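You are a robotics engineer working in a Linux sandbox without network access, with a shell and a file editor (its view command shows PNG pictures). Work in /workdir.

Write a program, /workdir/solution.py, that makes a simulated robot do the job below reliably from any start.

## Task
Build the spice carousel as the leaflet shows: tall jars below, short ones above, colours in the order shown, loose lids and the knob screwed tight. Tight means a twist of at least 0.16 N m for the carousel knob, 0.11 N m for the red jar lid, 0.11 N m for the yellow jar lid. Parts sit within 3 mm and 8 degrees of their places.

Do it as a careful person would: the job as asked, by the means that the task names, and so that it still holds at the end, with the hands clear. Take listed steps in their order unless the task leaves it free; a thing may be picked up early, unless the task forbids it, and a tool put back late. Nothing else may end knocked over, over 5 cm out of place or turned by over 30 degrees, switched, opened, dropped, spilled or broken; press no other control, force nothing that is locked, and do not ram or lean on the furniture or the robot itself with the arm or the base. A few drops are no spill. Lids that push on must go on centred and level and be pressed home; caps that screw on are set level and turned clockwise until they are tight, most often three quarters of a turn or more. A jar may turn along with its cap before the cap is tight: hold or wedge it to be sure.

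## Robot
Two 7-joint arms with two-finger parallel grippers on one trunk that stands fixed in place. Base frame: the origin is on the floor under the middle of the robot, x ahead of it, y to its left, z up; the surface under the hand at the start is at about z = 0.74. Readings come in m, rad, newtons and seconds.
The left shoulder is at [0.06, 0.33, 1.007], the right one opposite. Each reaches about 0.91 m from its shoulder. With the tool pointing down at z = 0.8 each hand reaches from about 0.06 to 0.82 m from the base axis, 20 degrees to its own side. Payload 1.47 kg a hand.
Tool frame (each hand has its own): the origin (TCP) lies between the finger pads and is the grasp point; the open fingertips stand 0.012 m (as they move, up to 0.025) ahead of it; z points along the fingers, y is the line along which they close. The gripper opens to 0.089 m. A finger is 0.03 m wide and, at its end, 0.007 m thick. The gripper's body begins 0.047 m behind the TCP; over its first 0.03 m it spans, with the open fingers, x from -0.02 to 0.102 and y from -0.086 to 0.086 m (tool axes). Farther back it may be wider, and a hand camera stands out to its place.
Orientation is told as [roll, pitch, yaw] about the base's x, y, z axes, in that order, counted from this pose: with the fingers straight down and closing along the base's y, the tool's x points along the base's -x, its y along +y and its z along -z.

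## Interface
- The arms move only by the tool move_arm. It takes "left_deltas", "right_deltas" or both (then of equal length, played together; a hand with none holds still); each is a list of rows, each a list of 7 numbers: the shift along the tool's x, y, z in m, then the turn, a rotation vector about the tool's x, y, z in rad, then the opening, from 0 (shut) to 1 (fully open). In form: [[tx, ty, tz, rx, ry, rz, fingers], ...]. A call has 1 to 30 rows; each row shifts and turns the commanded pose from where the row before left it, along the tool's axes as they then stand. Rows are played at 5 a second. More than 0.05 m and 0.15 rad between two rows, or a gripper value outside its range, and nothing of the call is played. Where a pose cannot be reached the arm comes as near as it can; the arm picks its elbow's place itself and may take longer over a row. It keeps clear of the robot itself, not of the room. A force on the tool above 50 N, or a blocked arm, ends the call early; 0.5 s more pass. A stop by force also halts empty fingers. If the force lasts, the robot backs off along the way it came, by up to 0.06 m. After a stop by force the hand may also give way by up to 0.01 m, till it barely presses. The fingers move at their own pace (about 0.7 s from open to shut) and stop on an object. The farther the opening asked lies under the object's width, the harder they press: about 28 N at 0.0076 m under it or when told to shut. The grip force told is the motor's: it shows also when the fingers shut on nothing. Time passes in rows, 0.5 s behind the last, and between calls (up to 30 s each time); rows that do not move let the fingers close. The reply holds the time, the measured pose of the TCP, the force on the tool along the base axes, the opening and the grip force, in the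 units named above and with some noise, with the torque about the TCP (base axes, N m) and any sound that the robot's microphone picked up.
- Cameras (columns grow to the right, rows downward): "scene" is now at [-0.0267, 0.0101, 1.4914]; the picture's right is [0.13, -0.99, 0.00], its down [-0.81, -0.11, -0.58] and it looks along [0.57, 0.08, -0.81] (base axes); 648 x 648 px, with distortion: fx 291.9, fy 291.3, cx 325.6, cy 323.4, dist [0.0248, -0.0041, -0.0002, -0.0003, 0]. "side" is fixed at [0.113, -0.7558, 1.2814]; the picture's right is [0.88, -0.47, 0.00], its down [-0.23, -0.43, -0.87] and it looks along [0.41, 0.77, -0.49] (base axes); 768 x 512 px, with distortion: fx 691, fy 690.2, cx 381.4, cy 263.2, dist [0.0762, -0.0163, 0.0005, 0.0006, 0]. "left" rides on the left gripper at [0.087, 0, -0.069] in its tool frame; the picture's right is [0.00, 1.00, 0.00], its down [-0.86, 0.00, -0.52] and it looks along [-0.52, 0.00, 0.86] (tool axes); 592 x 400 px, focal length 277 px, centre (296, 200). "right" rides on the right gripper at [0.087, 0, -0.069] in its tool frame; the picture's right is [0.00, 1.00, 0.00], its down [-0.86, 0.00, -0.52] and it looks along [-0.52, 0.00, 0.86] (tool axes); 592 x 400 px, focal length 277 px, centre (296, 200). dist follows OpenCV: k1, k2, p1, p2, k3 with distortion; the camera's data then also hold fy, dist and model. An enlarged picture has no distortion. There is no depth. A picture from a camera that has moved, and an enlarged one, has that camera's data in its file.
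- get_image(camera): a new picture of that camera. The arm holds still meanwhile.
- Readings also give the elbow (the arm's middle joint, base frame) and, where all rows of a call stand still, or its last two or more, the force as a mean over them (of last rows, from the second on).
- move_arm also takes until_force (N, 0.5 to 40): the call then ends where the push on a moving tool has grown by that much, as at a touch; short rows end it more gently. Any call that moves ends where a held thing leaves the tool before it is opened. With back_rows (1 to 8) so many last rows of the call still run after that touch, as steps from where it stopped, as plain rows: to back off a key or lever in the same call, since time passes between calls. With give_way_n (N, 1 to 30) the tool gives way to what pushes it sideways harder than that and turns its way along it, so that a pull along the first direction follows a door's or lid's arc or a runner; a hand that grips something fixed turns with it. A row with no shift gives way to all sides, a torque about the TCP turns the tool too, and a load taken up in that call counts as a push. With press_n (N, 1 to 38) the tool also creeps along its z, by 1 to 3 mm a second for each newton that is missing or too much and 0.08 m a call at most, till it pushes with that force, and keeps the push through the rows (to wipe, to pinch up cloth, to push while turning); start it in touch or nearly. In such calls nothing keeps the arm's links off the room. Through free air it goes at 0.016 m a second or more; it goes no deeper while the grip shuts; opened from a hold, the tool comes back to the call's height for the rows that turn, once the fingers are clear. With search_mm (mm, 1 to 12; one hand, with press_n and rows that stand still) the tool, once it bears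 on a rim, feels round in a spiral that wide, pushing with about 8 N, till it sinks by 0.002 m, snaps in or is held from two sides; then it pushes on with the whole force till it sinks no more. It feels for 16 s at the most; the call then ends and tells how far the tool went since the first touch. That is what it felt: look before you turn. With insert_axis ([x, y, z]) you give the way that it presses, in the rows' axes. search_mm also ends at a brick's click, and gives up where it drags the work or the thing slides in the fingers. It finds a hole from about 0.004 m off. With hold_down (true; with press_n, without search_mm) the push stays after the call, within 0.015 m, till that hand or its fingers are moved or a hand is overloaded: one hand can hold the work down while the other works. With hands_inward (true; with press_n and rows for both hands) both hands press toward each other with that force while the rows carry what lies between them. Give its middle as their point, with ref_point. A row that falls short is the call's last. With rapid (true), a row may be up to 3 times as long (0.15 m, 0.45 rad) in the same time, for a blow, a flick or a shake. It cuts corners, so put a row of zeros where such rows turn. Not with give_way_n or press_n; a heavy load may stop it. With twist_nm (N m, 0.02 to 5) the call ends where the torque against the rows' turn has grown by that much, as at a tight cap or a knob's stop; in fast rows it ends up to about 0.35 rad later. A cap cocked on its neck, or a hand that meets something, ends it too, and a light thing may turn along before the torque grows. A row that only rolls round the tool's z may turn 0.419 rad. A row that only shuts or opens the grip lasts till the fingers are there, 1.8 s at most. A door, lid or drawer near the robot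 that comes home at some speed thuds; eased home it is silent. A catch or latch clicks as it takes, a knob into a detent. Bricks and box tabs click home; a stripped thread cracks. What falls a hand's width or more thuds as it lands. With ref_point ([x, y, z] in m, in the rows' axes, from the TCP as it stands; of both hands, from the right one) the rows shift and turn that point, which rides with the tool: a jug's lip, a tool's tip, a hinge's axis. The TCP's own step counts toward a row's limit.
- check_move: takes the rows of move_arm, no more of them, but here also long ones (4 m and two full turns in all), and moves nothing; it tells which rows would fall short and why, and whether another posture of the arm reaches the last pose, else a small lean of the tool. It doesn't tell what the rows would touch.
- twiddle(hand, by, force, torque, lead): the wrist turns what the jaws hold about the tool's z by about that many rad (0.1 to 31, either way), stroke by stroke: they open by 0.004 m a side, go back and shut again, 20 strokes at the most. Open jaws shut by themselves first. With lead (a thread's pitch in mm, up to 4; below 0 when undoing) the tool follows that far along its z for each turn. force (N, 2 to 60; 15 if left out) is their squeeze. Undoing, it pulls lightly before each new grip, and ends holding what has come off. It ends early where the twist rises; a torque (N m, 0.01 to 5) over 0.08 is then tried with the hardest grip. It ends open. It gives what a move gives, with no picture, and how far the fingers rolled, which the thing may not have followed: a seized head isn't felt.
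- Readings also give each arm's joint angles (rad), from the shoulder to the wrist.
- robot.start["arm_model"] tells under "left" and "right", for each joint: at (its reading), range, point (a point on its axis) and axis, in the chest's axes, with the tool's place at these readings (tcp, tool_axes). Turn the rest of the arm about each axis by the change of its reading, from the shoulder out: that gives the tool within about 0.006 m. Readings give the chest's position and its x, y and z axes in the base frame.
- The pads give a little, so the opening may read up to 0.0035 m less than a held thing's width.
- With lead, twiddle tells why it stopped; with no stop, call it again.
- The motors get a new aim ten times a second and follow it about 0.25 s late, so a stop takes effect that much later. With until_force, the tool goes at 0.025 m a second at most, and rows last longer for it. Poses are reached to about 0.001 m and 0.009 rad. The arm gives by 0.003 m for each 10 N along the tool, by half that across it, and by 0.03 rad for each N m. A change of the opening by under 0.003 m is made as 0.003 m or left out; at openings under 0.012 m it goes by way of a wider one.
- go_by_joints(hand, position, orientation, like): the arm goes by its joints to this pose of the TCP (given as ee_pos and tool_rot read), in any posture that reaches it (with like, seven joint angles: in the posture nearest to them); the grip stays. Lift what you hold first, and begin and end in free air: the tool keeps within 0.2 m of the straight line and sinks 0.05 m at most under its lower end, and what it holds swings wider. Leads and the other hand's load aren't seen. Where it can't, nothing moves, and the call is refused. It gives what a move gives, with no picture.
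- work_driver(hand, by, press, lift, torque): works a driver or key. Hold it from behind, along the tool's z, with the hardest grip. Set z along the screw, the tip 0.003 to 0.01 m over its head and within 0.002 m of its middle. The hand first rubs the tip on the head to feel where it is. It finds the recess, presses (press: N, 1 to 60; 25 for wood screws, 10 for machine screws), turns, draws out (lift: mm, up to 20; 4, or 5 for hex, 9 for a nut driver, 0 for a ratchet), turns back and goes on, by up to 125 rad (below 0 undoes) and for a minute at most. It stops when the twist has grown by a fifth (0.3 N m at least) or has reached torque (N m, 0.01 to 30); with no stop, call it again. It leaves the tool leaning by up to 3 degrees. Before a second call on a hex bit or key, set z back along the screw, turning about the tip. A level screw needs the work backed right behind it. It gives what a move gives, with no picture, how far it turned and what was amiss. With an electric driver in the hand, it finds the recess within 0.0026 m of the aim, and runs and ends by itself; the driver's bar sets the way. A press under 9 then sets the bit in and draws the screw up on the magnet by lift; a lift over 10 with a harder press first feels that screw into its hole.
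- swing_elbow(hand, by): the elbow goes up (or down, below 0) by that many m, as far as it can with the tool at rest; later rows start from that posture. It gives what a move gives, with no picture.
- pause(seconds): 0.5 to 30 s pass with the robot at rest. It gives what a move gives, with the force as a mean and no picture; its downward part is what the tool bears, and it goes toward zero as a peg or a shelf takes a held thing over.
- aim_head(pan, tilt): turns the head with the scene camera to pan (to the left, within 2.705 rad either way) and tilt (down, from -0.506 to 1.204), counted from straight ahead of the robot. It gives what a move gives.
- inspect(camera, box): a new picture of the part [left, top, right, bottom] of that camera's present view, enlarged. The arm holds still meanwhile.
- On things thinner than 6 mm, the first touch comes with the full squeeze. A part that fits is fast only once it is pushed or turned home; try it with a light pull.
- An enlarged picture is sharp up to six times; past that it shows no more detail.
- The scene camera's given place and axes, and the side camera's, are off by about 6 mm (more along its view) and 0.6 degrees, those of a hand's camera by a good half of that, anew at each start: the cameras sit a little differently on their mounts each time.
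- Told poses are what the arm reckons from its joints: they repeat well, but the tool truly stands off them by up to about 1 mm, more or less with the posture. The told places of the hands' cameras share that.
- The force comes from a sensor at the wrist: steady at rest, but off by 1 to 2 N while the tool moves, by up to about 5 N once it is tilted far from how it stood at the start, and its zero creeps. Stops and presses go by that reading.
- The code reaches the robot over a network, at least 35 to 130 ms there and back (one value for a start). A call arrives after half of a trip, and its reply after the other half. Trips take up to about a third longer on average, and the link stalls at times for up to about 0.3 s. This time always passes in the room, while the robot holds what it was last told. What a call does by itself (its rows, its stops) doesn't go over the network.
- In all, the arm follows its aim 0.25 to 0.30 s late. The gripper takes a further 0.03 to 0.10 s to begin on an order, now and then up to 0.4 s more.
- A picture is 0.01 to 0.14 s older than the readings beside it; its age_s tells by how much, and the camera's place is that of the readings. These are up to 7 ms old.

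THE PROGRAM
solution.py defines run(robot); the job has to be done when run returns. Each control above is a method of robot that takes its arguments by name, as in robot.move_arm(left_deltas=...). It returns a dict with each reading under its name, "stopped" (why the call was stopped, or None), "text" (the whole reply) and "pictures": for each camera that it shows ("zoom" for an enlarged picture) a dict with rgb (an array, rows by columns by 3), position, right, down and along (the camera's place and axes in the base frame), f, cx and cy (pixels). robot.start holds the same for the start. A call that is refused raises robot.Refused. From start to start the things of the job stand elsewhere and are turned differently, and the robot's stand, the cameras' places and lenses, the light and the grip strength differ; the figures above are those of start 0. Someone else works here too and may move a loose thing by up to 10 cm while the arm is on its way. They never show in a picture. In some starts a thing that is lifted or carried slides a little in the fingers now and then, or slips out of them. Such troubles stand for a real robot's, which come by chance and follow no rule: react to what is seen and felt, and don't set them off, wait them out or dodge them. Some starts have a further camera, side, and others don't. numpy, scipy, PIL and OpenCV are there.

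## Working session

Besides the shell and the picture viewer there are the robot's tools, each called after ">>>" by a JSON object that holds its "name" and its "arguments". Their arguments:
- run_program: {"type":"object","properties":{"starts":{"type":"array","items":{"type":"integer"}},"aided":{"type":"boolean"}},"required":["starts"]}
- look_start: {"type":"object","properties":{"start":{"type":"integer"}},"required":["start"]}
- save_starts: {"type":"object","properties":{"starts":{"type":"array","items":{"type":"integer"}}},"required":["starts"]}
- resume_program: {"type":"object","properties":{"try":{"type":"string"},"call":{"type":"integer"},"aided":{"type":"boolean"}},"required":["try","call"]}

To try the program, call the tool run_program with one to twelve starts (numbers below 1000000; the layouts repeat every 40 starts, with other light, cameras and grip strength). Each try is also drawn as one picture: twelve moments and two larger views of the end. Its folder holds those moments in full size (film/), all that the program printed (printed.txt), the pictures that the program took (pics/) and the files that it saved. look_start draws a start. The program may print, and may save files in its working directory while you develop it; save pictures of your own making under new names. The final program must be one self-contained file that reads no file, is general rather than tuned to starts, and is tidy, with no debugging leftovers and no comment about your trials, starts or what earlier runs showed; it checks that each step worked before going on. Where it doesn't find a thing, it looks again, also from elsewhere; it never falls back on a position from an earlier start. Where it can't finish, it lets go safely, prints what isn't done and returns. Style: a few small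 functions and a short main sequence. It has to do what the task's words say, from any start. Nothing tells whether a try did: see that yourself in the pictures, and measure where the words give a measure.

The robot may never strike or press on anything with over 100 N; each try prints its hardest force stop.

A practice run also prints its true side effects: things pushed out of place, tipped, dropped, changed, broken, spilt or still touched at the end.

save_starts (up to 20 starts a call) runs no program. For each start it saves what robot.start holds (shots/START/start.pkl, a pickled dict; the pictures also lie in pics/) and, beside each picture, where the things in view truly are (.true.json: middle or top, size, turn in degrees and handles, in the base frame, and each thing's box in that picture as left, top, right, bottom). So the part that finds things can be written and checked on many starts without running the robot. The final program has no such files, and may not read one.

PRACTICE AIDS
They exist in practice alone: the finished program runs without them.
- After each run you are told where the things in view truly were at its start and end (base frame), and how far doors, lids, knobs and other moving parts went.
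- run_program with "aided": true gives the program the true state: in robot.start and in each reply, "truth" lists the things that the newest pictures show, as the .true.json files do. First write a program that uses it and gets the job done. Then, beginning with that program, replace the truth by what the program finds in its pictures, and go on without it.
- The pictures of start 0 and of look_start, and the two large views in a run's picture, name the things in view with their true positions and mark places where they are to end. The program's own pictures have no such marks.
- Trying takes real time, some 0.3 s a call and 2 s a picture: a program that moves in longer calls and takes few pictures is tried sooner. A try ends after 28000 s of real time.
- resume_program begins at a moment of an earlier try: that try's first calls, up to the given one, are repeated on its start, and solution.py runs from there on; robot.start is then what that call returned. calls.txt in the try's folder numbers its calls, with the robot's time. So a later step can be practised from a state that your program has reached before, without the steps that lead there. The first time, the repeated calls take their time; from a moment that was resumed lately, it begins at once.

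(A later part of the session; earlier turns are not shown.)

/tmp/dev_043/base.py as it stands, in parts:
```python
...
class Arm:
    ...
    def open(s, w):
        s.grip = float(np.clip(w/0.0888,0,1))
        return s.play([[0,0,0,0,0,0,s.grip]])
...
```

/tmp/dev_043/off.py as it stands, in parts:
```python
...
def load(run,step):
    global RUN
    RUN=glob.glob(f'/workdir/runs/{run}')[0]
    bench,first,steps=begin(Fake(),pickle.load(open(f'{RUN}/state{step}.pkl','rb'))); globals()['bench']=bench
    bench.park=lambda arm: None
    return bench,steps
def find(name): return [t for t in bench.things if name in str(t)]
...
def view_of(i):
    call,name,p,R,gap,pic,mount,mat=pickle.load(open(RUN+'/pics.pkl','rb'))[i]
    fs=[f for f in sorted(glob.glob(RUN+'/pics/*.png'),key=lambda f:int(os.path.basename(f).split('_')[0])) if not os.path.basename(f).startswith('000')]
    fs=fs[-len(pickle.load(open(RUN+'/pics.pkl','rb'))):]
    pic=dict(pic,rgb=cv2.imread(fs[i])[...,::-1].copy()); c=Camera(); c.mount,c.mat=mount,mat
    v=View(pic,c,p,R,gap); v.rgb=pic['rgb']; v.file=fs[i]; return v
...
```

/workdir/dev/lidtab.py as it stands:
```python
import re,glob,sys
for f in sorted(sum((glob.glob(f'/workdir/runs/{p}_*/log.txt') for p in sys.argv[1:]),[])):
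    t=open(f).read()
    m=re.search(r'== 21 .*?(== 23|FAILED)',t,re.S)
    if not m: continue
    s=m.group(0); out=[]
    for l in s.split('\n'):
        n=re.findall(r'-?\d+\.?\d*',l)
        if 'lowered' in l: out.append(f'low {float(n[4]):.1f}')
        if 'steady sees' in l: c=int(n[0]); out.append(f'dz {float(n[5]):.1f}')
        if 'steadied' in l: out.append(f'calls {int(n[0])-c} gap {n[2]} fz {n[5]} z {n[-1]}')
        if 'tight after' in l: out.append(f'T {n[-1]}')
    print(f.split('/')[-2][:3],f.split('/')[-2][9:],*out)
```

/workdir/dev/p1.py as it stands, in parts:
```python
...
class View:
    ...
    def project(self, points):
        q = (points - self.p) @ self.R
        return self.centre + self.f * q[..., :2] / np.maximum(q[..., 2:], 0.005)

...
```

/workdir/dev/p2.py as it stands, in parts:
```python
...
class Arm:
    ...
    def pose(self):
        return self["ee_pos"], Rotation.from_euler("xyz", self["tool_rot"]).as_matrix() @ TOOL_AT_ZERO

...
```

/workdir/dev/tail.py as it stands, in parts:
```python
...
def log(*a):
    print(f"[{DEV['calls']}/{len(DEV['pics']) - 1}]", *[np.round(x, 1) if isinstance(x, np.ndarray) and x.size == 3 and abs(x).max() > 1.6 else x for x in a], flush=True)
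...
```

>>> {"name": "run_program", "arguments": {"starts": [101,103,107,74,50,111,112,113,114,115,116,117]}}

```text
start 101: the program ran to its end; ended at 2130 s after 1299 calls; force stops 0; side effects: none; picture: runs/046_start101/film.png
truly, at the start (base frame, m): carousel foot middle [0.64, 0.007, 0.831], turned -92.0 degrees; glide ring middle [0.578, 0.349, 0.75], turned 104.0 degrees; spacer sleeve middle [0.408, 0.032, 0.781], turned -6.0 degrees; carousel tray middle [0.657, 0.222, 0.761], turned -92.0 degrees; paprika jar middle [0.515, 0.167, 0.787], turned -117.0 degrees; cumin jar middle [0.488, 0.411, 0.787], turned 172.0 degrees; oregano jar middle [0.643, 0.356, 0.788], turned -110.0 degrees; salt jar middle [0.428, 0.399, 0.788], turned 88.0 degrees; pepper jar middle [0.411, 0.173, 0.788], turned -48.0 degrees; garlic jar middle [0.393, 0.29, 0.788], turned 121.0 degrees; carousel tray middle [0.643, -0.208, 0.761], turned -92.0 degrees; chili jar middle [0.504, -0.189, 0.772], turned 93.0 degrees; turmeric jar middle [0.56, -0.395, 0.773], turned 163.0 degrees; coriander jar middle [0.402, -0.173, 0.773], turned 42.0 degrees; thyme jar middle [0.464, -0.411, 0.773], turned -15.0 degrees; cloves jar middle [0.378, -0.264, 0.773], turned 128.0 degrees
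truly, at the end (base frame, m): carousel foot middle [0.64, 0.007, 0.831], turned -92.0 degrees; glide ring middle [0.64, 0.006, 0.768], turned 82.0 degrees; spacer sleeve middle [0.64, 0.007, 0.837], turned -42.0 degrees; carousel tray middle [0.64, 0.007, 0.787], turned 63.0 degrees; paprika jar middle [0.591, -0.025, 0.818], turned -64.0 degrees; cumin jar middle [0.645, -0.052, 0.818], turned -57.0 degrees; oregano jar middle [0.693, -0.019, 0.819], turned 35.0 degrees; salt jar middle [0.689, 0.039, 0.819], turned -143.0 degrees; pepper jar middle [0.637, 0.065, 0.819], turned 160.0 degrees; garlic jar middle [0.589, 0.032, 0.819], turned -168.0 degrees; carousel tray middle [0.639, 0.007, 0.887], turned -177.0 degrees; chili jar middle [0.59, -0.025, 0.903], turned -25.0 degrees; turmeric jar middle [0.643, -0.05, 0.904], turned 126.0 degrees; coriander jar middle [0.69, -0.02, 0.904], turned -68.0 degrees; thyme jar middle [0.688, 0.039, 0.904], turned -33.0 degrees; cloves jar middle [0.634, 0.066, 0.904], turned 58.0 degrees
DONE troubles 2 resurveys 2

start 103: the program ran to its end; ended at 1945 s after 1278 calls; force stops 0; side effects: none; picture: runs/046_start103/film.png
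truly, at the start (base frame, m): carousel foot middle [0.801, 0.057, 0.831], turned 153.0 degrees; glide ring middle [0.659, 0.106, 0.75], turned -93.0 degrees; spacer sleeve middle [0.641, -0.24, 0.781], turned 60.0 degrees; carousel tray middle [0.807, 0.274, 0.761], turned -93.0 degrees; paprika jar middle [0.68, 0.384, 0.787], turned 41.0 degrees; cumin jar middle [0.58, 0.407, 0.787], turned -53.0 degrees; oregano jar middle [0.766, 0.41, 0.788], turned -174.0 degrees; salt jar middle [0.717, 0.477, 0.788], turned -73.0 degrees; pepper jar middle [0.573, 0.282, 0.788], turned 38.0 degrees; garlic jar middle [0.679, 0.277, 0.788], turned 49.0 degrees; carousel tray middle [0.779, -0.264, 0.761], turned -103.0 degrees; chili jar middle [0.647, -0.134, 0.772], turned 92.0 degrees; turmeric jar middle [0.56, -0.104, 0.773], turned 81.0 degrees; coriander jar middle [0.553, -0.216, 0.773], turned -97.0 degrees; thyme jar middle [0.639, -0.294, 0.773], turned 92.0 degrees; cloves jar middle [0.601, 0.089, 0.773], turned 84.0 degrees
truly, at the end (base frame, m): carousel foot middle [0.801, 0.057, 0.831], turned 153.0 degrees; glide ring middle [0.801, 0.057, 0.768], turned -101.0 degrees; spacer sleeve middle [0.801, 0.057, 0.837], turned 85.0 degrees; carousel tray middle [0.801, 0.057, 0.787], turned 107.0 degrees; paprika jar middle [0.746, 0.041, 0.818], turned -109.0 degrees; cumin jar middle [0.788, 0.001, 0.818], turned 74.0 degrees; oregano jar middle [0.844, 0.017, 0.819], turned -44.0 degrees; salt jar middle [0.856, 0.074, 0.819], turned 41.0 degrees; pepper jar middle [0.815, 0.114, 0.819], turned -58.0 degrees; garlic jar middle [0.76, 0.097, 0.819], turned -16.0 degrees; carousel tray middle [0.801, 0.058, 0.887], turned 168.0 degrees; chili jar middle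 [0.746, 0.041, 0.903], turned -71.0 degrees; turmeric jar middle [0.79, 0.001, 0.904], turned -25.0 degrees; coriander jar middle [0.845, 0.019, 0.904], turned -158.0 degrees; thyme jar middle [0.857, 0.077, 0.904], turned -24.0 degrees; cloves jar middle [0.814, 0.115, 0.904], turned -26.0 degrees
DONE troubles 1 resurveys 1

start 107: the program ran to its end; ended at 1889 s after 1237 calls; force stops 0; side effects: none; picture: runs/046_start107/film.png
truly, at the start (base frame, m): carousel foot middle [0.784, -0.018, 0.831], turned -70.0 degrees; glide ring middle [0.511, 0.237, 0.75], turned 53.0 degrees; spacer sleeve middle [0.619, -0.033, 0.781], turned -1.0 degrees; carousel tray middle [0.831, 0.274, 0.761], turned 98.0 degrees; paprika jar middle [0.545, 0.424, 0.787], turned 164.0 degrees; cumin jar middle [0.582, 0.25, 0.787], turned 100.0 degrees; oregano jar middle [0.609, 0.334, 0.788], turned 17.0 degrees; salt jar middle [0.681, 0.354, 0.788], turned 4.0 degrees; pepper jar middle [0.618, 0.085, 0.788], turned -140.0 degrees; garlic jar middle [0.652, 0.266, 0.788], turned 35.0 degrees; carousel tray middle [0.777, -0.221, 0.761], turned -89.0 degrees; chili jar middle [0.529, -0.014, 0.772], turned -23.0 degrees; turmeric jar middle [0.587, -0.378, 0.773], turned -95.0 degrees; coriander jar middle [0.619, -0.133, 0.773], turned 104.0 degrees; thyme jar middle [0.684, -0.396, 0.773], turned 111.0 degrees; cloves jar middle [0.557, -0.248, 0.773], turned 133.0 degrees
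truly, at the end (base frame, m): carousel foot middle [0.784, -0.018, 0.831], turned -70.0 degrees; glide ring middle [0.785, -0.018, 0.768], turned -108.0 degrees; spacer sleeve middle [0.784, -0.018, 0.837], turned 18.0 degrees; carousel tray middle [0.784, -0.018, 0.787], turned 179.0 degrees; paprika jar middle [0.736, 0.011, 0.818], turned -144.0 degrees; cumin jar middle [0.733, -0.046, 0.818], turned 148.0 degrees; oregano jar middle [0.783, -0.076, 0.819], turned 98.0 degrees; salt jar middle [0.833, -0.048, 0.819], turned 54.0 degrees; pepper jar middle [0.835, 0.01, 0.819], turned 62.0 degrees; garlic jar middle [0.787, 0.04, 0.819], turned -108.0 degrees; carousel tray middle [0.784, -0.018, 0.887], turned -122.0 degrees; chili jar middle [0.734, 0.013, 0.903], turned -93.0 degrees; turmeric jar middle [0.733, -0.045, 0.904], turned -118.0 degrees; coriander jar middle [0.783, -0.076, 0.904], turned 52.0 degrees; thyme jar middle [0.834, -0.047, 0.904], turned -90.0 degrees; cloves jar middle [0.836, 0.011, 0.904], turned 92.0 degrees
DONE troubles 1 resurveys 1

start 74: the program ran to its end; ended at 2648 s after 1728 calls; force stops 0; side effects: none; picture: runs/046_start74/film.png
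truly, at the start (base frame, m): carousel foot middle [0.774, 0.093, 0.831], turned -89.0 degrees; glide ring middle [0.558, 0.15, 0.75], turned 130.0 degrees; spacer sleeve middle [0.509, -0.036, 0.781], turned 115.0 degrees; carousel tray middle [0.845, 0.316, 0.761], turned -159.0 degrees; paprika jar middle [0.61, 0.588, 0.761], turned 7.0 degrees; cumin jar middle [0.643, 0.211, 0.787], turned 96.0 degrees; oregano jar middle [0.546, 0.516, 0.788], turned 86.0 degrees; salt jar middle [0.717, 0.468, 0.788], turned 173.0 degrees; pepper jar middle [0.622, 0.141, 0.788], turned 4.0 degrees; garlic jar middle [0.677, 0.276, 0.788], turned -159.0 degrees; carousel tray middle [0.786, -0.122, 0.761], turned -89.0 degrees; chili jar middle [0.66, -0.184, 0.772], turned -101.0 degrees; turmeric jar middle [0.533, -0.288, 0.773], turned -135.0 degrees; coriander jar middle [0.645, -0.029, 0.773], turned -116.0 degrees; thyme jar middle [0.613, -0.297, 0.773], turned 169.0 degrees; cloves jar middle [0.584, -0.166, 0.773], turned -55.0 degrees
truly, at the end (base frame, m): carousel foot middle [0.775, 0.092, 0.831], turned -90.0 degrees; glide ring middle [0.775, 0.093, 0.768], turned -137.0 degrees; spacer sleeve middle [0.775, 0.092, 0.837], turned 114.0 degrees; carousel tray middle [0.775, 0.092, 0.787], turned -45.0 degrees; paprika jar middle [0.719, 0.106, 0.818], turned 24.0 degrees; cumin jar middle [0.734, 0.052, 0.818], turned 159.0 degrees; oregano jar middle [0.789, 0.035, 0.819], turned 163.0 degrees; salt jar middle [0.831, 0.076, 0.819], turned -44.0 degrees; pepper jar middle [0.816, 0.132, 0.819], turned 145.0 degrees; garlic jar middle [0.76, 0.148, 0.819], turned 134.0 degrees; carousel tray middle [0.775, 0.092, 0.887], turned 13.0 degrees; chili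 jar middle [0.719, 0.109, 0.903], turned 34.0 degrees; turmeric jar middle [0.734, 0.052, 0.904], turned -37.0 degrees; coriander jar middle [0.79, 0.035, 0.904], turned -21.0 degrees; thyme jar middle [0.832, 0.076, 0.904], turned -70.0 degrees; cloves jar middle [0.818, 0.132, 0.904], turned 82.0 degrees
DONE troubles 4 resurveys 4

start 50: the program ran to its end; ended at 1972 s after 1225 calls; force stops 0; side effects: none; picture: runs/046_start50/film.png
truly, at the start (base frame, m): carousel foot middle [0.749, -0.012, 0.831], turned -91.0 degrees; glide ring middle [0.619, 0.029, 0.75], turned -91.0 degrees; spacer sleeve middle [0.624, -0.023, 0.781], turned 67.0 degrees; carousel tray middle [0.857, 0.2, 0.761], turned -149.0 degrees; paprika jar middle [0.627, 0.212, 0.787], turned -123.0 degrees; cumin jar middle [0.611, 0.092, 0.787], turned -37.0 degrees; oregano jar middle [0.546, 0.369, 0.788], turned -27.0 degrees; salt jar middle [0.623, 0.323, 0.788], turned -48.0 degrees; pepper jar middle [0.514, 0.155, 0.788], turned -118.0 degrees; garlic jar middle [0.504, 0.28, 0.788], turned -134.0 degrees; carousel tray middle [0.756, -0.227, 0.761], turned -91.0 degrees; chili jar middle [0.616, -0.21, 0.772], turned 94.0 degrees; turmeric jar middle [0.617, -0.278, 0.773], turned -142.0 degrees; coriander jar middle [0.586, -0.124, 0.773], turned 86.0 degrees; thyme jar middle [0.659, -0.394, 0.773], turned 117.0 degrees; cloves jar middle [0.502, -0.252, 0.773], turned -6.0 degrees
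truly, at the end (base frame, m): carousel foot middle [0.748, -0.011, 0.831], turned -91.0 degrees; glide ring middle [0.748, -0.012, 0.768], turned -120.0 degrees; spacer sleeve middle [0.748, -0.011, 0.837], turned 52.0 degrees; carousel tray middle [0.748, -0.012, 0.787], turned -135.0 degrees; paprika jar middle [0.706, 0.03, 0.818], turned -103.0 degrees; cumin jar middle [0.693, -0.028, 0.818], turned 2.0 degrees; oregano jar middle [0.735, -0.068, 0.819], turned -33.0 degrees; salt jar middle [0.788, -0.052, 0.819], turned 80.0 degrees; pepper jar middle [0.804, 0.002, 0.819], turned -81.0 degrees; garlic jar middle [0.763, 0.044, 0.819], turned -141.0 degrees; carousel tray middle [0.748, -0.011, 0.887], turned 105.0 degrees; chili jar middle [0.706, 0.03, 0.903], turned -71.0 degrees; turmeric jar middle [0.693, -0.027, 0.904], turned 37.0 degrees; coriander jar middle [0.734, -0.068, 0.904], turned -98.0 degrees; thyme jar middle [0.79, -0.051, 0.904], turned 8.0 degrees; cloves jar middle [0.803, 0.006, 0.904], turned -177.0 degrees
DONE troubles 1 resurveys 2

start 111: the program ran to its end; ended at 1766 s after 1159 calls; force stops 0; side effects: none; picture: runs/046_start111/film.png
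truly, at the start (base frame, m): carousel foot middle [0.671, 0.001, 0.831], turned -91.0 degrees; glide ring middle [0.542, 0.043, 0.75], turned -91.0 degrees; spacer sleeve middle [0.557, -0.311, 0.781], turned 119.0 degrees; carousel tray middle [0.745, 0.199, 0.761], turned -5.0 degrees; paprika jar middle [0.451, 0.241, 0.787], turned 26.0 degrees; cumin jar middle [0.545, 0.317, 0.787], turned -35.0 degrees; oregano jar middle [0.653, 0.391, 0.788], turned -142.0 degrees; salt jar middle [0.461, 0.365, 0.788], turned -136.0 degrees; pepper jar middle [0.577, 0.513, 0.761], turned -6.0 degrees; garlic jar middle [0.54, 0.19, 0.788], turned 178.0 degrees; carousel tray middle [0.679, -0.214, 0.761], turned -91.0 degrees; chili jar middle [0.568, -0.368, 0.772], turned -99.0 degrees; turmeric jar middle [0.534, -0.237, 0.773], turned -138.0 degrees; coriander jar middle [0.54, -0.117, 0.773], turned -118.0 degrees; thyme jar middle [0.646, -0.344, 0.773], turned 118.0 degrees; cloves jar middle [0.417, -0.24, 0.773], turned -106.0 degrees
truly, at the end (base frame, m): carousel foot middle [0.671, 0.001, 0.831], turned -91.0 degrees; glide ring middle [0.671, 0.001, 0.768], turned 170.0 degrees; spacer sleeve middle [0.672, 0.001, 0.837], turned 131.0 degrees; carousel tray middle [0.672, 0.001, 0.787], turned 121.0 degrees; paprika jar middle [0.622, 0.029, 0.818], turned -71.0 degrees; cumin jar middle [0.621, -0.029, 0.818], turned 65.0 degrees; oregano jar middle [0.673, -0.058, 0.819], turned -43.0 degrees; salt jar middle [0.722, -0.027, 0.819], turned -54.0 degrees; pepper jar middle [0.722, 0.032, 0.819], turned 20.0 degrees; garlic jar middle [0.672, 0.06, 0.819], turned -39.0 degrees; carousel tray middle [0.672, 0.002, 0.887], turned -180.0 degrees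; chili jar middle [0.62, 0.031, 0.903], turned -135.0 degrees; turmeric jar middle [0.622, -0.028, 0.904], turned 110.0 degrees; coriander jar middle [0.672, -0.055, 0.904], turned 174.0 degrees; thyme jar middle [0.723, -0.026, 0.904], turned 37.0 degrees; cloves jar middle [0.721, 0.032, 0.904], turned -180.0 degrees
DONE troubles 0 resurveys 0

start 112: the program ran to its end; ended at 1500 s after 996 calls; force stops 0; side effects: none; picture: runs/046_start112/film.png
truly, at the start (base frame, m): carousel foot middle [0.691, -0.043, 0.831], turned -87.0 degrees; glide ring middle [0.475, 0.026, 0.75], turned -67.0 degrees; spacer sleeve middle [0.537, -0.092, 0.781], turned 148.0 degrees; carousel tray middle [0.69, 0.173, 0.761], turned -87.0 degrees; paprika jar middle [0.531, 0.233, 0.787], turned 169.0 degrees; cumin jar middle [0.536, 0.126, 0.787], turned 4.0 degrees; oregano jar middle [0.625, 0.348, 0.788], turned -29.0 degrees; salt jar middle [0.54, 0.342, 0.788], turned 108.0 degrees; pepper jar middle [0.433, 0.118, 0.788], turned 86.0 degrees; garlic jar middle [0.466, 0.345, 0.788], turned 40.0 degrees; carousel tray middle [0.719, -0.275, 0.761], turned 91.0 degrees; chili jar middle [0.572, -0.249, 0.772], turned 98.0 degrees; turmeric jar middle [0.459, -0.375, 0.773], turned 69.0 degrees; coriander jar middle [0.568, -0.169, 0.773], turned -114.0 degrees; thyme jar middle [0.639, -0.434, 0.773], turned 157.0 degrees; cloves jar middle [0.474, -0.286, 0.773], turned 180.0 degrees
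truly, at the end (base frame, m): carousel foot middle [0.692, -0.043, 0.831], turned -87.0 degrees; glide ring middle [0.692, -0.042, 0.768], turned -53.0 degrees; spacer sleeve middle [0.692, -0.042, 0.837], turned 145.0 degrees; carousel tray middle [0.692, -0.042, 0.787], turned -1.0 degrees; paprika jar middle [0.643, -0.013, 0.818], turned -102.0 degrees; cumin jar middle [0.642, -0.071, 0.818], turned 85.0 degrees; oregano jar middle [0.692, -0.101, 0.819], turned 55.0 degrees; salt jar middle [0.741, -0.073, 0.819], turned 174.0 degrees; pepper jar middle [0.744, -0.014, 0.819], turned 167.0 degrees; garlic jar middle [0.694, 0.015, 0.819], turned 62.0 degrees; carousel tray middle [0.692, -0.042, 0.887], turned 119.0 degrees; chili jar middle [0.642, -0.013, 0.903], turned 167.0 degrees; turmeric jar middle [0.643, -0.071, 0.904], turned 122.0 degrees; coriander jar middle [0.693, -0.101, 0.904], turned -46.0 degrees; thyme jar middle [0.743, -0.071, 0.904], turned -150.0 degrees; cloves jar middle [0.744, -0.013, 0.904], turned -160.0 degrees
DONE troubles 0 resurveys 0

start 113: the program ran to its end; ended at 1846 s after 1183 calls; force stops 0; side effects: none; picture: runs/046_start113/film.png
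truly, at the start (base frame, m): carousel foot middle [0.63, 0.041, 0.831], turned -91.0 degrees; glide ring middle [0.492, 0.056, 0.75], turned -57.0 degrees; spacer sleeve middle [0.436, 0.023, 0.781], turned 177.0 degrees; carousel tray middle [0.678, 0.281, 0.761], turned 18.0 degrees; paprika jar middle [0.493, 0.383, 0.787], turned 154.0 degrees; cumin jar middle [0.502, 0.164, 0.787], turned 94.0 degrees; oregano jar middle [0.501, 0.233, 0.788], turned 74.0 degrees; salt jar middle [0.4, 0.387, 0.788], turned 165.0 degrees; pepper jar middle [0.533, 0.54, 0.761], turned 175.0 degrees; garlic jar middle [0.386, 0.296, 0.788], turned -37.0 degrees; carousel tray middle [0.636, -0.174, 0.761], turned -91.0 degrees; chili jar middle [0.497, -0.156, 0.772], turned 94.0 degrees; turmeric jar middle [0.567, -0.368, 0.773], turned -172.0 degrees; coriander jar middle [0.478, -0.063, 0.773], turned 97.0 degrees; thyme jar middle [0.437, -0.365, 0.773], turned -30.0 degrees; cloves jar middle [0.416, -0.195, 0.773], turned 131.0 degrees
truly, at the end (base frame, m): carousel foot middle [0.631, 0.042, 0.831], turned -91.0 degrees; glide ring middle [0.632, 0.042, 0.768], turned -85.0 degrees; spacer sleeve middle [0.632, 0.043, 0.837], turned 148.0 degrees; carousel tray middle [0.632, 0.042, 0.787], turned -178.0 degrees; paprika jar middle [0.581, 0.07, 0.818], turned 40.0 degrees; cumin jar middle [0.581, 0.012, 0.818], turned 149.0 degrees; oregano jar middle [0.634, -0.016, 0.819], turned -155.0 degrees; salt jar middle [0.683, 0.015, 0.819], turned -64.0 degrees; pepper jar middle [0.682, 0.072, 0.819], turned -70.0 degrees; garlic jar middle [0.631, 0.101, 0.819], turned 152.0 degrees; carousel tray middle [0.632, 0.043, 0.887], turned -118.0 degrees; chili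 jar middle [0.58, 0.07, 0.903], turned 85.0 degrees; turmeric jar middle [0.583, 0.011, 0.904], turned -146.0 degrees; coriander jar middle [0.635, -0.015, 0.904], turned 48.0 degrees; thyme jar middle [0.684, 0.016, 0.904], turned -20.0 degrees; cloves jar middle [0.682, 0.073, 0.904], turned 95.0 degrees
DONE troubles 1 resurveys 1

start 114: the program ran to its end; ended at 1849 s after 1202 calls; force stops 0; side effects: none; picture: runs/046_start114/film.png
truly, at the start (base frame, m): carousel foot middle [0.774, 0.093, 0.831], turned -89.0 degrees; glide ring middle [0.558, 0.15, 0.75], turned 130.0 degrees; spacer sleeve middle [0.509, -0.036, 0.781], turned 115.0 degrees; carousel tray middle [0.845, 0.316, 0.761], turned -159.0 degrees; paprika jar middle [0.61, 0.588, 0.761], turned 7.0 degrees; cumin jar middle [0.643, 0.211, 0.787], turned 96.0 degrees; oregano jar middle [0.546, 0.516, 0.788], turned 86.0 degrees; salt jar middle [0.717, 0.468, 0.788], turned 173.0 degrees; pepper jar middle [0.622, 0.141, 0.788], turned 4.0 degrees; garlic jar middle [0.677, 0.276, 0.788], turned -159.0 degrees; carousel tray middle [0.786, -0.122, 0.761], turned -89.0 degrees; chili jar middle [0.66, -0.184, 0.772], turned -101.0 degrees; turmeric jar middle [0.533, -0.288, 0.773], turned -135.0 degrees; coriander jar middle [0.645, -0.029, 0.773], turned -116.0 degrees; thyme jar middle [0.613, -0.297, 0.773], turned 169.0 degrees; cloves jar middle [0.584, -0.166, 0.773], turned -55.0 degrees
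truly, at the end (base frame, m): carousel foot middle [0.773, 0.093, 0.831], turned -90.0 degrees; glide ring middle [0.774, 0.093, 0.768], turned -134.0 degrees; spacer sleeve middle [0.773, 0.093, 0.837], turned 94.0 degrees; carousel tray middle [0.773, 0.093, 0.787], turned -48.0 degrees; paprika jar middle [0.718, 0.11, 0.818], turned 38.0 degrees; cumin jar middle [0.731, 0.054, 0.818], turned 161.0 degrees; oregano jar middle [0.785, 0.036, 0.819], turned 166.0 degrees; salt jar middle [0.829, 0.075, 0.819], turned -47.0 degrees; pepper jar middle [0.818, 0.132, 0.819], turned 143.0 degrees; garlic jar middle [0.762, 0.15, 0.819], turned 131.0 degrees; carousel tray middle [0.774, 0.093, 0.887], turned 132.0 degrees; chili jar middle [0.719, 0.112, 0.903], turned 127.0 degrees; turmeric jar middle [0.731, 0.053, 0.904], turned 97.0 degrees; coriander jar middle [0.787, 0.036, 0.904], turned 122.0 degrees; thyme jar middle [0.83, 0.076, 0.904], turned 24.0 degrees; cloves jar middle [0.817, 0.132, 0.904], turned 169.0 degrees
DONE troubles 0 resurveys 1

start 115: the program ran to its end; ended at 1736 s after 1169 calls; force stops 0; side effects: none; picture: runs/046_start115/film.png
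truly, at the start (base frame, m): carousel foot middle [0.739, -0.054, 0.831], turned 75.0 degrees; glide ring middle [0.6, -0.067, 0.75], turned -87.0 degrees; spacer sleeve middle [0.605, -0.147, 0.781], turned -87.0 degrees; carousel tray middle [0.751, 0.202, 0.761], turned -114.0 degrees; paprika jar middle [0.564, 0.239, 0.787], turned 40.0 degrees; cumin jar middle [0.6, -0.005, 0.787], turned -21.0 degrees; oregano jar middle [0.493, 0.309, 0.788], turned 110.0 degrees; salt jar middle [0.46, 0.228, 0.788], turned 37.0 degrees; pepper jar middle [0.476, -0.136, 0.788], turned 162.0 degrees; garlic jar middle [0.513, 0.159, 0.788], turned -106.0 degrees; carousel tray middle [0.754, -0.314, 0.761], turned -87.0 degrees; chili jar middle [0.613, -0.306, 0.772], turned 98.0 degrees; turmeric jar middle [0.6, -0.428, 0.773], turned 59.0 degrees; coriander jar middle [0.609, -0.227, 0.773], turned -114.0 degrees; thyme jar middle [0.697, -0.48, 0.773], turned 135.0 degrees; cloves jar middle [0.495, -0.476, 0.773], turned -40.0 degrees
truly, at the end (base frame, m): carousel foot middle [0.739, -0.054, 0.831], turned 75.0 degrees; glide ring middle [0.739, -0.054, 0.768], turned 3.0 degrees; spacer sleeve middle [0.739, -0.054, 0.837], turned -85.0 degrees; carousel tray middle [0.74, -0.054, 0.787], turned -43.0 degrees; paprika jar middle [0.683, -0.042, 0.818], turned 104.0 degrees; cumin jar middle [0.699, -0.097, 0.818], turned 69.0 degrees; oregano jar middle [0.756, -0.109, 0.819], turned 157.0 degrees; salt jar middle [0.797, -0.068, 0.819], turned 137.0 degrees; pepper jar middle [0.78, -0.012, 0.819], turned -84.0 degrees; garlic jar middle [0.723, 0.001, 0.819], turned -155.0 degrees; carousel tray middle [0.739, -0.055, 0.887], turned 18.0 degrees;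 chili jar middle [0.682, -0.043, 0.903], turned -156.0 degrees; turmeric jar middle [0.7, -0.097, 0.904], turned 171.0 degrees; coriander jar middle [0.757, -0.11, 0.904], turned -17.0 degrees; thyme jar middle [0.797, -0.066, 0.904], turned -154.0 degrees; cloves jar middle [0.779, -0.012, 0.904], turned 66.0 degrees
DONE troubles 0 resurveys 1

start 116: the program ran to its end; ended at 1756 s after 1159 calls; force stops 0; side effects: none; picture: runs/046_start116/film.png
truly, at the start (base frame, m): carousel foot middle [0.71, 0.003, 0.831], turned -90.0 degrees; glide ring middle [0.517, 0.065, 0.75], turned 41.0 degrees; spacer sleeve middle [0.464, -0.25, 0.781], turned -3.0 degrees; carousel tray middle [0.759, 0.202, 0.761], turned 165.0 degrees; paprika jar middle [0.704, 0.365, 0.787], turned 127.0 degrees; cumin jar middle [0.592, 0.186, 0.787], turned 75.0 degrees; oregano jar middle [0.555, 0.501, 0.78], turned -74.0 degrees; salt jar middle [0.466, 0.369, 0.788], turned -14.0 degrees; pepper jar middle [0.5, 0.163, 0.788], turned 132.0 degrees; garlic jar middle [0.5, 0.243, 0.788], turned 132.0 degrees; carousel tray middle [0.72, -0.212, 0.761], turned -90.0 degrees; chili jar middle [0.496, -0.163, 0.772], turned -68.0 degrees; turmeric jar middle [0.469, -0.335, 0.773], turned 26.0 degrees; coriander jar middle [0.539, -0.012, 0.773], turned 30.0 degrees; thyme jar middle [0.579, -0.306, 0.773], turned 18.0 degrees; cloves jar middle [0.586, -0.228, 0.773], turned 65.0 degrees
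truly, at the end (base frame, m): carousel foot middle [0.709, 0.003, 0.831], turned -90.0 degrees; glide ring middle [0.71, 0.003, 0.768], turned 141.0 degrees; spacer sleeve middle [0.709, 0.003, 0.837], turned 13.0 degrees; carousel tray middle [0.709, 0.003, 0.787], turned 62.0 degrees; paprika jar middle [0.657, 0.03, 0.818], turned 77.0 degrees; cumin jar middle [0.659, -0.028, 0.818], turned -1.0 degrees; oregano jar middle [0.712, -0.054, 0.819], turned -70.0 degrees; salt jar middle [0.761, -0.024, 0.819], turned -138.0 degrees; pepper jar middle [0.758, 0.034, 0.819], turned 1.0 degrees; garlic jar middle [0.708, 0.061, 0.819], turned 21.0 degrees; carousel tray middle [0.71, 0.003, 0.887], turned -120.0 degrees; chili jar middle [0.66, 0.032, 0.903], turned -123.0 degrees; turmeric jar middle [0.661, -0.027, 0.904], turned -1.0 degrees; coriander jar middle [0.711, -0.055, 0.904], turned -29.0 degrees; thyme jar middle [0.761, -0.025, 0.904], turned -11.0 degrees; cloves jar middle [0.76, 0.034, 0.904], turned 22.0 degrees
DONE troubles 1 resurveys 1

start 117: the program ran to its end; ended at 1650 s after 1082 calls; force stops 0; side effects: none; picture: runs/046_start117/film.png
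truly, at the start (base frame, m): carousel foot middle [0.697, -0.041, 0.831], turned -92.0 degrees; glide ring middle [0.568, 0.005, 0.75], turned -92.0 degrees; spacer sleeve middle [0.535, -0.078, 0.781], turned 41.0 degrees; carousel tray middle [0.715, 0.21, 0.761], turned 89.0 degrees; paprika jar middle [0.549, 0.218, 0.787], turned 5.0 degrees; cumin jar middle [0.577, 0.145, 0.787], turned -24.0 degrees; oregano jar middle [0.492, 0.377, 0.788], turned -46.0 degrees; salt jar middle [0.577, 0.354, 0.788], turned -72.0 degrees; pepper jar middle [0.48, 0.134, 0.788], turned 6.0 degrees; garlic jar middle [0.471, 0.243, 0.788], turned 119.0 degrees; carousel tray middle [0.698, -0.256, 0.761], turned -92.0 degrees; chili jar middle [0.56, -0.268, 0.772], turned -79.0 degrees; turmeric jar middle [0.426, -0.374, 0.773], turned -94.0 degrees; coriander jar middle [0.517, -0.197, 0.773], turned -131.0 degrees; thyme jar middle [0.493, -0.449, 0.773], turned 134.0 degrees; cloves jar middle [0.491, -0.266, 0.773], turned -85.0 degrees
truly, at the end (base frame, m): carousel foot middle [0.697, -0.041, 0.831], turned -92.0 degrees; glide ring middle [0.696, -0.041, 0.768], turned 30.0 degrees; spacer sleeve middle [0.697, -0.041, 0.837], turned 13.0 degrees; carousel tray middle [0.696, -0.041, 0.787], turned 178.0 degrees; paprika jar middle [0.647, -0.011, 0.818], turned 71.0 degrees; cumin jar middle [0.645, -0.069, 0.818], turned 22.0 degrees; oregano jar middle [0.695, -0.1, 0.819], turned 6.0 degrees; salt jar middle [0.746, -0.072, 0.819], turned 24.0 degrees; pepper jar middle [0.747, -0.014, 0.819], turned 102.0 degrees; garlic jar middle [0.698, 0.017, 0.819], turned -40.0 degrees; carousel tray middle [0.697, -0.041, 0.887], turned 116.0 degrees; chili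 jar middle [0.649, -0.009, 0.903], turned 132.0 degrees; turmeric jar middle [0.646, -0.067, 0.904], turned 122.0 degrees; coriander jar middle [0.694, -0.099, 0.904], turned 62.0 degrees; thyme jar middle [0.746, -0.073, 0.904], turned 51.0 degrees; cloves jar middle [0.75, -0.016, 0.904], turned 125.0 degrees
DONE troubles 0 resurveys 1
```

```bash
cd /workdir; cat > dev/sum.sh <<'EOF'
#!/bin/bash
cd /workdir; for r in runs/$1_*; do echo "${r#runs/}: $(grep 'tight after' $r/log.txt | awk '{print $NF}' | tr '\n' ' ') | $(grep ' rim ' $r/log.txt | awk '{print $3,$4}' | tr '\n' ' ')"; grep -n "^Trouble" $r/log.txt | sed 's/the commanded pose.*//; s/the [a-z]* arm was stopped: stopped//' | cut -c1-110; done
EOF
chmod +x dev/sum.sh; dev/sum.sh 046; sed -i 's/== 21 /== 22 /; s/== 23|/== 24|/' dev/lidtab.py; python3 dev/lidtab.py 046
```

```text
046_start101: 6.53 6.44 4.87 6.75 39.74  | False -3.8 False -3.8 
200:Trouble: the hand met something on its way to the red short jar
222:Trouble: the red lid stuck before it was seated
046_start103: 6.32 6.33 6.35 37.51  | False -3.9 
80:Trouble: the left hand closed to 0.0000 m, not on something 0.0430 m wide
046_start107: 6.35 6.32 6.34 37.25  | False -3.3 
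11:Trouble:  in row 9 (left hand): the held thing left the tool; 
046_start111: 6.34 6.34 6.38 37.54  | False -3.0 
046_start112: 6.33 6.32 6.38 37.49  | False -3.8 
046_start113: 6.35 6.66 6.35 37.47  | False -2.7 
69:Trouble:  in row 4 (left hand): the held thing left the tool; 
046_start114: 6.31 6.31 6.3 37.43  | False -3.0 
046_start115: 6.34 6.3 6.34 37.31  | False -3.7 
046_start116: 6.28 6.34 6.3 37.34  | False -3.5 
11:Trouble: the left hand closed to 0.0000 m, not on something 0.0250 m wide
046_start117: 6.31 6.34 6.3 37.74  | False -3.4 
046_start50: 6.33 6.3 6.33 37.85  | False -3.5 
38:Trouble:  in row 2 (left hand): the held thing left the tool; 
046_start74: 6.31 6.34 0.8 0.65 6.13 6.34 37.43  | False -3.9 False -4.7 False -3.6 False -3.5 
168:Trouble:  in row 7 (left hand): the held thing left the tool; 
238:Trouble: the red lid stuck before it was seated
257:Trouble: the red lid stuck before it was seated
280:Trouble: the red lid stuck before it was seated
046 101 low 1.0 dz 0.1 dz 1.6 calls 8 gap 0.042 fz -2.6 z 0.9026 T 4.87 dz 2.1 calls 8 gap 0.042 fz -0.7 z 0.9028 T 6.75
046 103 low 0.7 dz 1.0 calls 10 gap 0.0415 fz 0.5 z 0.9022 T 6.35
046 107 low 0.4 dz 1.1 calls 8 gap 0.0421 fz -0.7 z 0.9011 T 6.34
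046 111 low 0.9 dz 1.5 calls 8 gap 0.0416 fz 1.2 z 0.9023 T 6.38
046 112 low 1.2 dz 1.2 calls 6 gap 0.042 fz 1. z 0.903 T 6.38
046 113 low -1.3 dz 1.4 calls 7 gap 0.042 fz 2.3 z 0.9026 T 6.35
046 114 low 1.1 dz 0.4 calls 8 gap 0.042 fz 1. z 0.9021 T 6.3
046 115 low -0.1 dz 1.6 calls 8 gap 0.0419 fz -0.7 z 0.9012 T 6.34
046 116 low 0.6 dz 1.7 calls 10 gap 0.0413 fz 3.1 z 0.9015 T 6.3
046 117 low 0.3 dz 1.1 calls 8 gap 0.042 fz 3. z 0.9021 T 6.3
046 50 low 1.2 dz 1.6 calls 8 gap 0.0413 fz 0.6 z 0.901 T 6.33
046 74 low 0.4 dz 0.1 calls 8 gap 0.0411 fz 0.7 z 0.9008 T 0.8 dz 0.5 calls 8 gap 0.0422 fz 0.3 z 0.9005 T 0.65 dz 0.1 calls 10 gap 0.0429 fz 2.5 z 0.8994 T 6.13 dz 1.6 calls 8 gap 0.0429 fz 1. z 0.9024 T 6.34
```

```bash
cd /workdir; sed -n '/^== 22/,/^== 24/p' runs/046_start101/log.txt | cut -c1-150; echo; sed -n '/^== 22/,/^== 24/p' runs/046_start74/log.txt | cut -c1-150 | grep -v "refit wood"
```

```text
== 22 red lid of the short jar call 749 clock 1169.8 real 1050
[749/109] take red lid [ 0.4782 -0.3406  0.753 ] right hold 1 head 0.0 0.42 cost 0.0 0.03
[766/111]    in hand 1.04 [-1.3 -0.7 -1.3] 0.0428
[766/111]    refit wood tray 1.13 [ 0.5 -0.7] -1.7 [0.6407 0.0069 0.872 ] [0.004 0.006] -0.896
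[766/111]    refit red open short jar 1.18 [ 1.4 -0.3] -0.7 [ 0.6784 -0.0386  0.8771] [-0.026  0.019] -0.896
[771/111]    lowered False [0.3255 0.6222 1.0465] [0.6 0.7 3.3]
[775/112]    lid on? [1.19 0.67]
== 23 red lid of the short jar call 775 clock 1204.3 real 1064
[775/112] crew 1.02 left turn -1.74 hold 0 sweep 1.05
[775/112] turn -0.869 by blue short jar right 0
[780/113]    refit wood tray 1.11 [-0.3  0.4] -0.3 [0.6405 0.0073 0.872 ] [-0.007  0.013] -0.897
[780/113]    refit blue short jar 1.16 [0.  1.1] 0.1 [0.6043 0.0538 0.8762] [-0.004 -0.004] -0.897
[789/114]    refit wood tray 1.07 [-0.8 -0. ] 0.5 [0.6397 0.0073 0.872 ] [0.009 0.008] -1.782
[789/114] turn -0.852 by yellow short jar right 2
[794/115]    refit wood tray 0.99 [ 0.6 -0.1] -0.4 [0.6403 0.0072 0.872 ] [0.001 0.022] -1.774
[794/115]    refit yellow short jar 1.18 [1.1 0.6] -1.5 [ 0.6848 -0.0306  0.8778] [-0.03  -0.006] -1.774
[803/116]    refit wood tray 0.99 [ 0.4 -0.3] 0.0 [0.6407 0.0069 0.872 ] [0.006 0.014] -2.616
[805/116]    swung right [-0.8 -1.1  1.2  2.8 -0.3 -0.8 -2. ] [ 0.7 -0.1  0.   2.8  0.  -1.  -2.9] [ 0.  0. -0.]
[810/117]    steady sees 0.54 [-1.3903  1.388   0.0961] [0.0352 0.0216]
Trouble: the hand met something on its way to the red short jar
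[820/117] resurvey
[844/129]    refit wood tray 0.74 [-0.8  0.3] -0.4 [0.6399 0.0073 0.872 ] [0.003 0.005] -2.597
[855/131]    refit wood tray 0.89 [-0.2  0.9] -1.3 [0.6398 0.0082 0.872 ] [0.002 0.003] -2.59
[855/131]    confirm wood knob 0.45 [ 2.7 -4.9 -3. ] 1.356 wood
[855/131] crew 1.03 right turn -0.83 hold 0 sweep 1.05
[855/131] turn -0.829 by green short jar right 2
[860/132]    refit wood tray 1.01 [ 0.8 -0.2] -1.5 [0.6406 0.008  0.872 ] [0.01  0.008] -2.585
[860/132]    refit green short jar 1.08 [1.  1.2] 0.3 [ 0.6928 -0.0181  0.8767] [-0.01  -0.008] -2.585
[871/133]    refit wood tray 1.01 [ 0.3 -0.5] -0.1 [0.6409 0.0075 0.872 ] [0.002 0.003] 2.882
[874/133]    swung left [-0.8 -1.2  1.2  2.8 -0.3 -0.7 -1.8] [ 0.8 -0.1  0.   2.8  0.  -1.  -2.8] [-0.  0.  0.]
[880/134]    steady sees 0.97 [-0.2  2.4  1.6] [0.0254 0.0052]
[887/134]    rim False -3.8 [ 0.   0.  -2.4] 0.0464
[888/134]    steadied 0.042 [-0.3 -0.2 -2.6] [0.5683 0.0284 0.9026]
[892/135]    refit wood tray 1.0 [-0.5  0.9] -0.1 [0.6404 0.0084 0.872 ] [-0.009  0.003] 2.898
[892/135]    refit red short jar 1.0 [ 0.6 -1.9] 3.0 [0.5834 0.0198 0.8764] [-0.011  0.004] 2.898
[910/135]    stroke 4.18 1.05 True -0.021 [1.9 0.3 0.4] 0.9492
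[914/135]    stroke 4.42 0.25 False 0.05 [2.  0.2 0.3] 0.9486
[917/135]    stroke 4.51 1.05 True -0.03 [1.8 0.3 0.5] 0.9491
[923/135]    stroke 4.76 0.25 True -0.05 [1.7 0.5 0.3] 0.9487
[927/135]    stroke 4.87 0.25 True -0.03 [1.6 0.2 0.4] 0.949
[927/135] tight after 4.87
Trouble: the red lid stuck before it was seated
[961/135] resurvey
[985/147]    refit wood tray 0.65 [-0.6 -0.6] -0.4 [0.6398 0.0079 0.872 ] [0.001 0.005] 2.924
[996/149]    refit wood tray 0.84 [-0.1  0.5] -1.4 [0.6397 0.0083 0.872 ] [-0.012  0.005] 2.934
[996/149]    shows? red short jar 0.8 red
[996/149] crew 1.03 right turn -0.36 hold 0 sweep 1.05
[996/149] turn -0.362 by white short jar right 0
[1001/150]    refit wood tray 0.96 [ 0.6 -1. ] 0.5 [0.6403 0.0074 0.872 ] [0.003 0.014] 2.938
[1001/150]    refit white short jar 1.06 [-0.1 -0. ] 0.1 [0.6219 0.0625 0.8763] [-0.005  0.004] 2.938
[1015/151]    refit wood tray 0.95 [0.1 0.4] 0.2 [0.6403 0.0078 0.872 ] [0.017 0.01 ] 2.583
[1018/151]    swung left [-1.2  1.3  2.   2.8  0.4 -0.9  1.7] [ 0.3 -0.1  0.   2.8  0.  -1.1  2.9] [ 0. -1.  1.]
[1023/152]    steady sees 0.56 [1.8 0.4 2.1] [0.0753 0.0061]
[1030/152]    rim False -3.8 [ 0.6  0.1 -0.4] 0.0456
[1031/152]    steadied 0.042 [ 1.1 -0.8 -0.7] [0.579  0.0502 0.9028]
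[1035/153]    refit wood tray 0.91 [-0.  -0.2] 0.4 [0.6403 0.0075 0.872 ] [0.001 0.027] 2.6
[1035/153]    refit red short jar 1.11 [-0.4  0.9] 2.6 [0.5889 0.0362 0.8763] [-0.027  0.022] 2.6
[1070/153]    stroke 6.52 1.05 True -0.12 [2.3 0.  0.7] 0.9485
[1076/153]    stroke 6.73 0.25 True 0.02 [ 1.9 -0.1  0.6] 0.9473
[1080/153]    stroke 6.75 0.25 True -0.181 [ 2.2 -0.2  0.7] 0.9478
[1080/153] tight after 6.75
[1088/154]    refit wood tray 0.6 [2.1 0.8] 0.6 [0.6424 0.0083 0.872 ] [0.023 0.024] 2.616
[1088/154]    refit red short jar 1.06 [-2.4  2.9] 1.3 [0.5882 0.0391 0.8776] [ 0.011 -0.003] 2.616
== 24 short jars call 1090 clock 1727.9 real 1453

== 22 red lid of the short jar call 830 clock 1215.2 real 913
[830/112] take red lid [ 0.5658 -0.0682  0.753 ] left hold 3 head -0.52 -0.11 cost 0.0 0.02
[835/113]    confirm red lid 1.23 [-0.2 -2.9 -0. ] 0.0 red
[846/114]    in hand 1.25 [-0.4 -0.1 -0.9] 0.0429
[846/114]    refit red open short jar 0.78 [0.1 1.9] 0.2 [0.7962 0.1464 0.8779] [-0.021 -0.024] 1.194
[851/114]    lowered False [ 0.7888 -0.1994  0.444 ] [1.  1.2 2.4]
[855/115]    lid on? [1.23 0.65]
== 23 red lid of the short jar call 855 clock 1248.1 real 929
[855/115] crew 1.09 left turn 2.46 hold 3 sweep 0.79
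[855/115] turn 1.23 by yellow short jar left 0
[860/116]    refit yellow short jar 1.18 [ 0.6 -0.4] -1.1 [0.7392 0.1358 0.8777] [ 0.006 -0.008] 1.188
[872/117] turn 1.218 by red short jar left 1
[877/118]    refit red short jar 1.36 [0.9 0.3] 2.4 [0.7295 0.1289 0.8772] [-0.003  0.005] 2.436
[892/119]    swung right [-0.9  1.2  1.8  2.6  0.3 -0.9  1.7] [ 0.4  0.1  0.   2.6  0.  -1.1  2.9] [1. 1. 0.]
[898/120]    steady sees 0.84 [ 2.4 -0.4  0.1] [0.0145 0.0086]
[905/120]    rim False -3.9 [-0.9  0.2  0.2] 0.0459
[906/120]    steadied 0.0411 [-0.9  0.5  0.7] [0.7115 0.0483 0.9008]
[910/121]    refit red short jar 1.19 [0.3 0.1] 2.0 [0.7238 0.06   0.877 ] [-0.006 -0.026] -2.598
[922/121]    stroke 0.2 0.79 True -0.442 [ 0.4  1.1 -0.4] 0.9522
[927/121]    stroke 0.44 0.25 False 0.01 [ 0.8  1.2 -0.3] 0.9515
[930/121]    stroke 0.57 0.79 True -0.031 [ 0.7  1.1 -0.1] 0.9517
[933/121]    stroke 0.69 0.25 True -0.09 [ 1.   1.2 -0.3] 0.9523
[938/121]    stroke 0.8 0.25 True -0.146 [ 0.8  0.9 -0.2] 0.9509
[938/121] tight after 0.8
Trouble: the red lid stuck before it was seated
[962/121] resurvey
[997/135] crew 1.13 left turn 0.22 hold 3 sweep 0.79
[997/135] turn 0.221 by red short jar right 1
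[1002/136]    refit red short jar 1.35 [0.7 0.4] 0.7 [0.727  0.0608 0.8778] [ 0.    -0.013] -2.57
[1016/137]    swung right [-1.1  1.2  1.8  2.6  0.2 -0.7  1.8] [ 0.3  0.1  0.   2.5  0.  -1.1  2.8] [ 0.  0. -0.]
[1021/138]    steady sees 0.9 [3.4 0.4 0.5] [0.0304 0.0033]
[1028/138]    rim False -4.7 [-0.9  0.5  0.1] 0.0459
[1029/138]    steadied 0.0422 [-1.   0.7  0.3] [0.7238 0.038  0.9005]
[1034/139]    refit red short jar 1.13 [-0.1  0.7] 1.8 [0.7336 0.0507 0.8774] [ 0.028 -0.052] -2.343
[1045/139]    stroke 0.42 0.79 True -0.04 [ 0.8  1.2 -0.5] 0.9521
[1048/139]    stroke 0.6 0.25 True -0.122 [ 0.8  1.2 -0.3] 0.9522
[1051/139]    stroke 0.65 0.25 True -0.071 [ 0.6  1.3 -0.3] 0.9521
[1051/139] tight after 0.65
Trouble: the red lid stuck before it was seated
[1076/139] resurvey
[1111/153] crew 1.19 left turn 0.26 hold 3 sweep 0.52
[1111/153] turn 0.257 by white short jar right 3
[1116/154]    refit white short jar 1.03 [0.8 0.1] -2.2 [0.72   0.1064 0.8778] [0.016 0.005] -2.338
[1130/155]    swung right [ 2.  -1.3 -1.3  2.6  0.1 -0.6  1.9] [ 0.2  0.1  0.   2.5  0.  -1.1  2.7] [0. 0. 0.]
[1136/156]    steady sees 1.18 [2.5 1.2 0.1] [ 0.0007 -0.0247]
[1145/156]    rim False -3.6 [-0.7  0.2  1.3] 0.0462
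[1146/156]    steadied 0.0429 [-0.9 -0.9  2.5] [0.7346 0.0289 0.8994]
[1150/157]    refit red short jar 1.09 [-2.2  3.9] 1.8 [0.7423 0.0468 0.8751] [ 0.045 -0.095] -2.112
[1191/157]    stroke 5.09 0.52 True -0.017 [ 0.8  1.5 -0.3] 0.9479
[1197/157]    stroke 5.33 0.25 False 0.018 [ 1.   1.1 -0.5] 0.9467
[1201/157]    stroke 5.57 0.52 True -0.055 [ 0.8  1.1 -0.2] 0.948
[1207/157]    stroke 5.82 0.25 False 0.115 [ 0.8  0.1 -0.6] 0.9471
[1211/157]    stroke 6.07 0.25 False 0.158 [ 0.7  1.4 -0.6] 0.9462
[1214/157]    stroke 6.1 0.25 True -0.12 [ 1.   1.4 -0.6] 0.9474
[1218/157]    stroke 6.13 0.25 True -0.101 [ 1.1  1.  -0.3] 0.9466
[1218/157] tight after 6.13
Trouble: the red lid stuck before it was seated
[1290/157] resurvey
[1325/171] crew 1.28 right turn -1.44 hold 3 sweep 0.79
[1325/171] turn -0.718 by white short jar left 0
[1331/172]    refit white short jar 1.3 [-1.1 -1.3] -0.6 [0.7164 0.0946 0.8774] [-0.003 -0.002] -2.159
[1342/173] turn -0.728 by black short jar left 1
[1347/174]    refit black short jar 1.29 [2.4 0.6] 0.9 [0.7905 0.1483 0.8762] [-0.032  0.   ] -2.856
[1359/175]    swung left [-1.2  1.3  1.8  2.6  0.3 -0.9  1.7] [ 0.1  0.1  0.   2.6  0.  -1.1  2.9] [-0. -0. -0.]
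[1364/176]    steady sees 0.69 [-0.9 -0.1  1.6] [-0.0228 -0.0818]
[1371/176]    rim False -3.5 [ 0.4  1.7 -0.1] 0.0459
[1372/176]    steadied 0.0429 [0.6 1.5 1. ] [0.71   0.1255 0.9024]
[1376/177]    refit red short jar 1.18 [-1.7 -1.9] 0.6 [0.7254 0.1199 0.8753] [-0.059  0.003] 2.691
[1415/177]    stroke 5.05 0.79 True -0.029 [-0.2  0.2 -0.7] 0.949
[1419/177]    stroke 5.3 0.25 False 0.016 [-0.3  0.4 -0.6] 0.9481
[1423/177]    stroke 5.69 0.79 True -0.065 [-0.3  0.2 -0.6] 0.9472
[1429/177]    stroke 5.94 0.25 False 0.036 [-0.1  0.3 -0.6] 0.9469
[1434/177]    stroke 6.08 0.79 True -0.07 [ 0.   0.5 -0.5] 0.9473
[1438/177]    stroke 6.32 0.25 False 0.206 [-0.2  0.3 -0.6] 0.9469
[1442/177]    stroke 6.34 0.25 True -0.176 [ 0.1  0.6 -0.6] 0.9476
[1442/177] tight after 6.34
[1450/178]    refit red short jar 1.09 [-3.   0.5] 1.7 [0.723  0.1208 0.8764] [-0.016 -0.013] 2.664
== 24 short jars call 1452 clock 2166.7 real 1690
```

```bash
cd /workdir/dev; cat > q.py <<'EOF'
exec(open('off.py').read())
ims=[]
for run,idx in (('046_start74',(115,120,121,139,156,157)),):
    bench,steps=load(run,23)
    jar=find('red short')[0]
    for i in idx:
        v=view_of(i); c=v.project((v.tool_p+v.tool_R[:,2]*0.05)[None])[0]
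        im=v.rgb[...,::-1]; x=296; y=int(np.clip(c[1],90,310))
        ims.append(cv2.resize(im[y-90:y+90,x-110:x+110],None,fx=2.4,fy=2.4,interpolation=cv2.INTER_CUBIC))
cv2.imwrite('/workdir/a.png',np.vstack([np.hstack(ims[:3]),np.hstack(ims[3:])]))
EOF
python3 q.py
```

```text
(no output)
```

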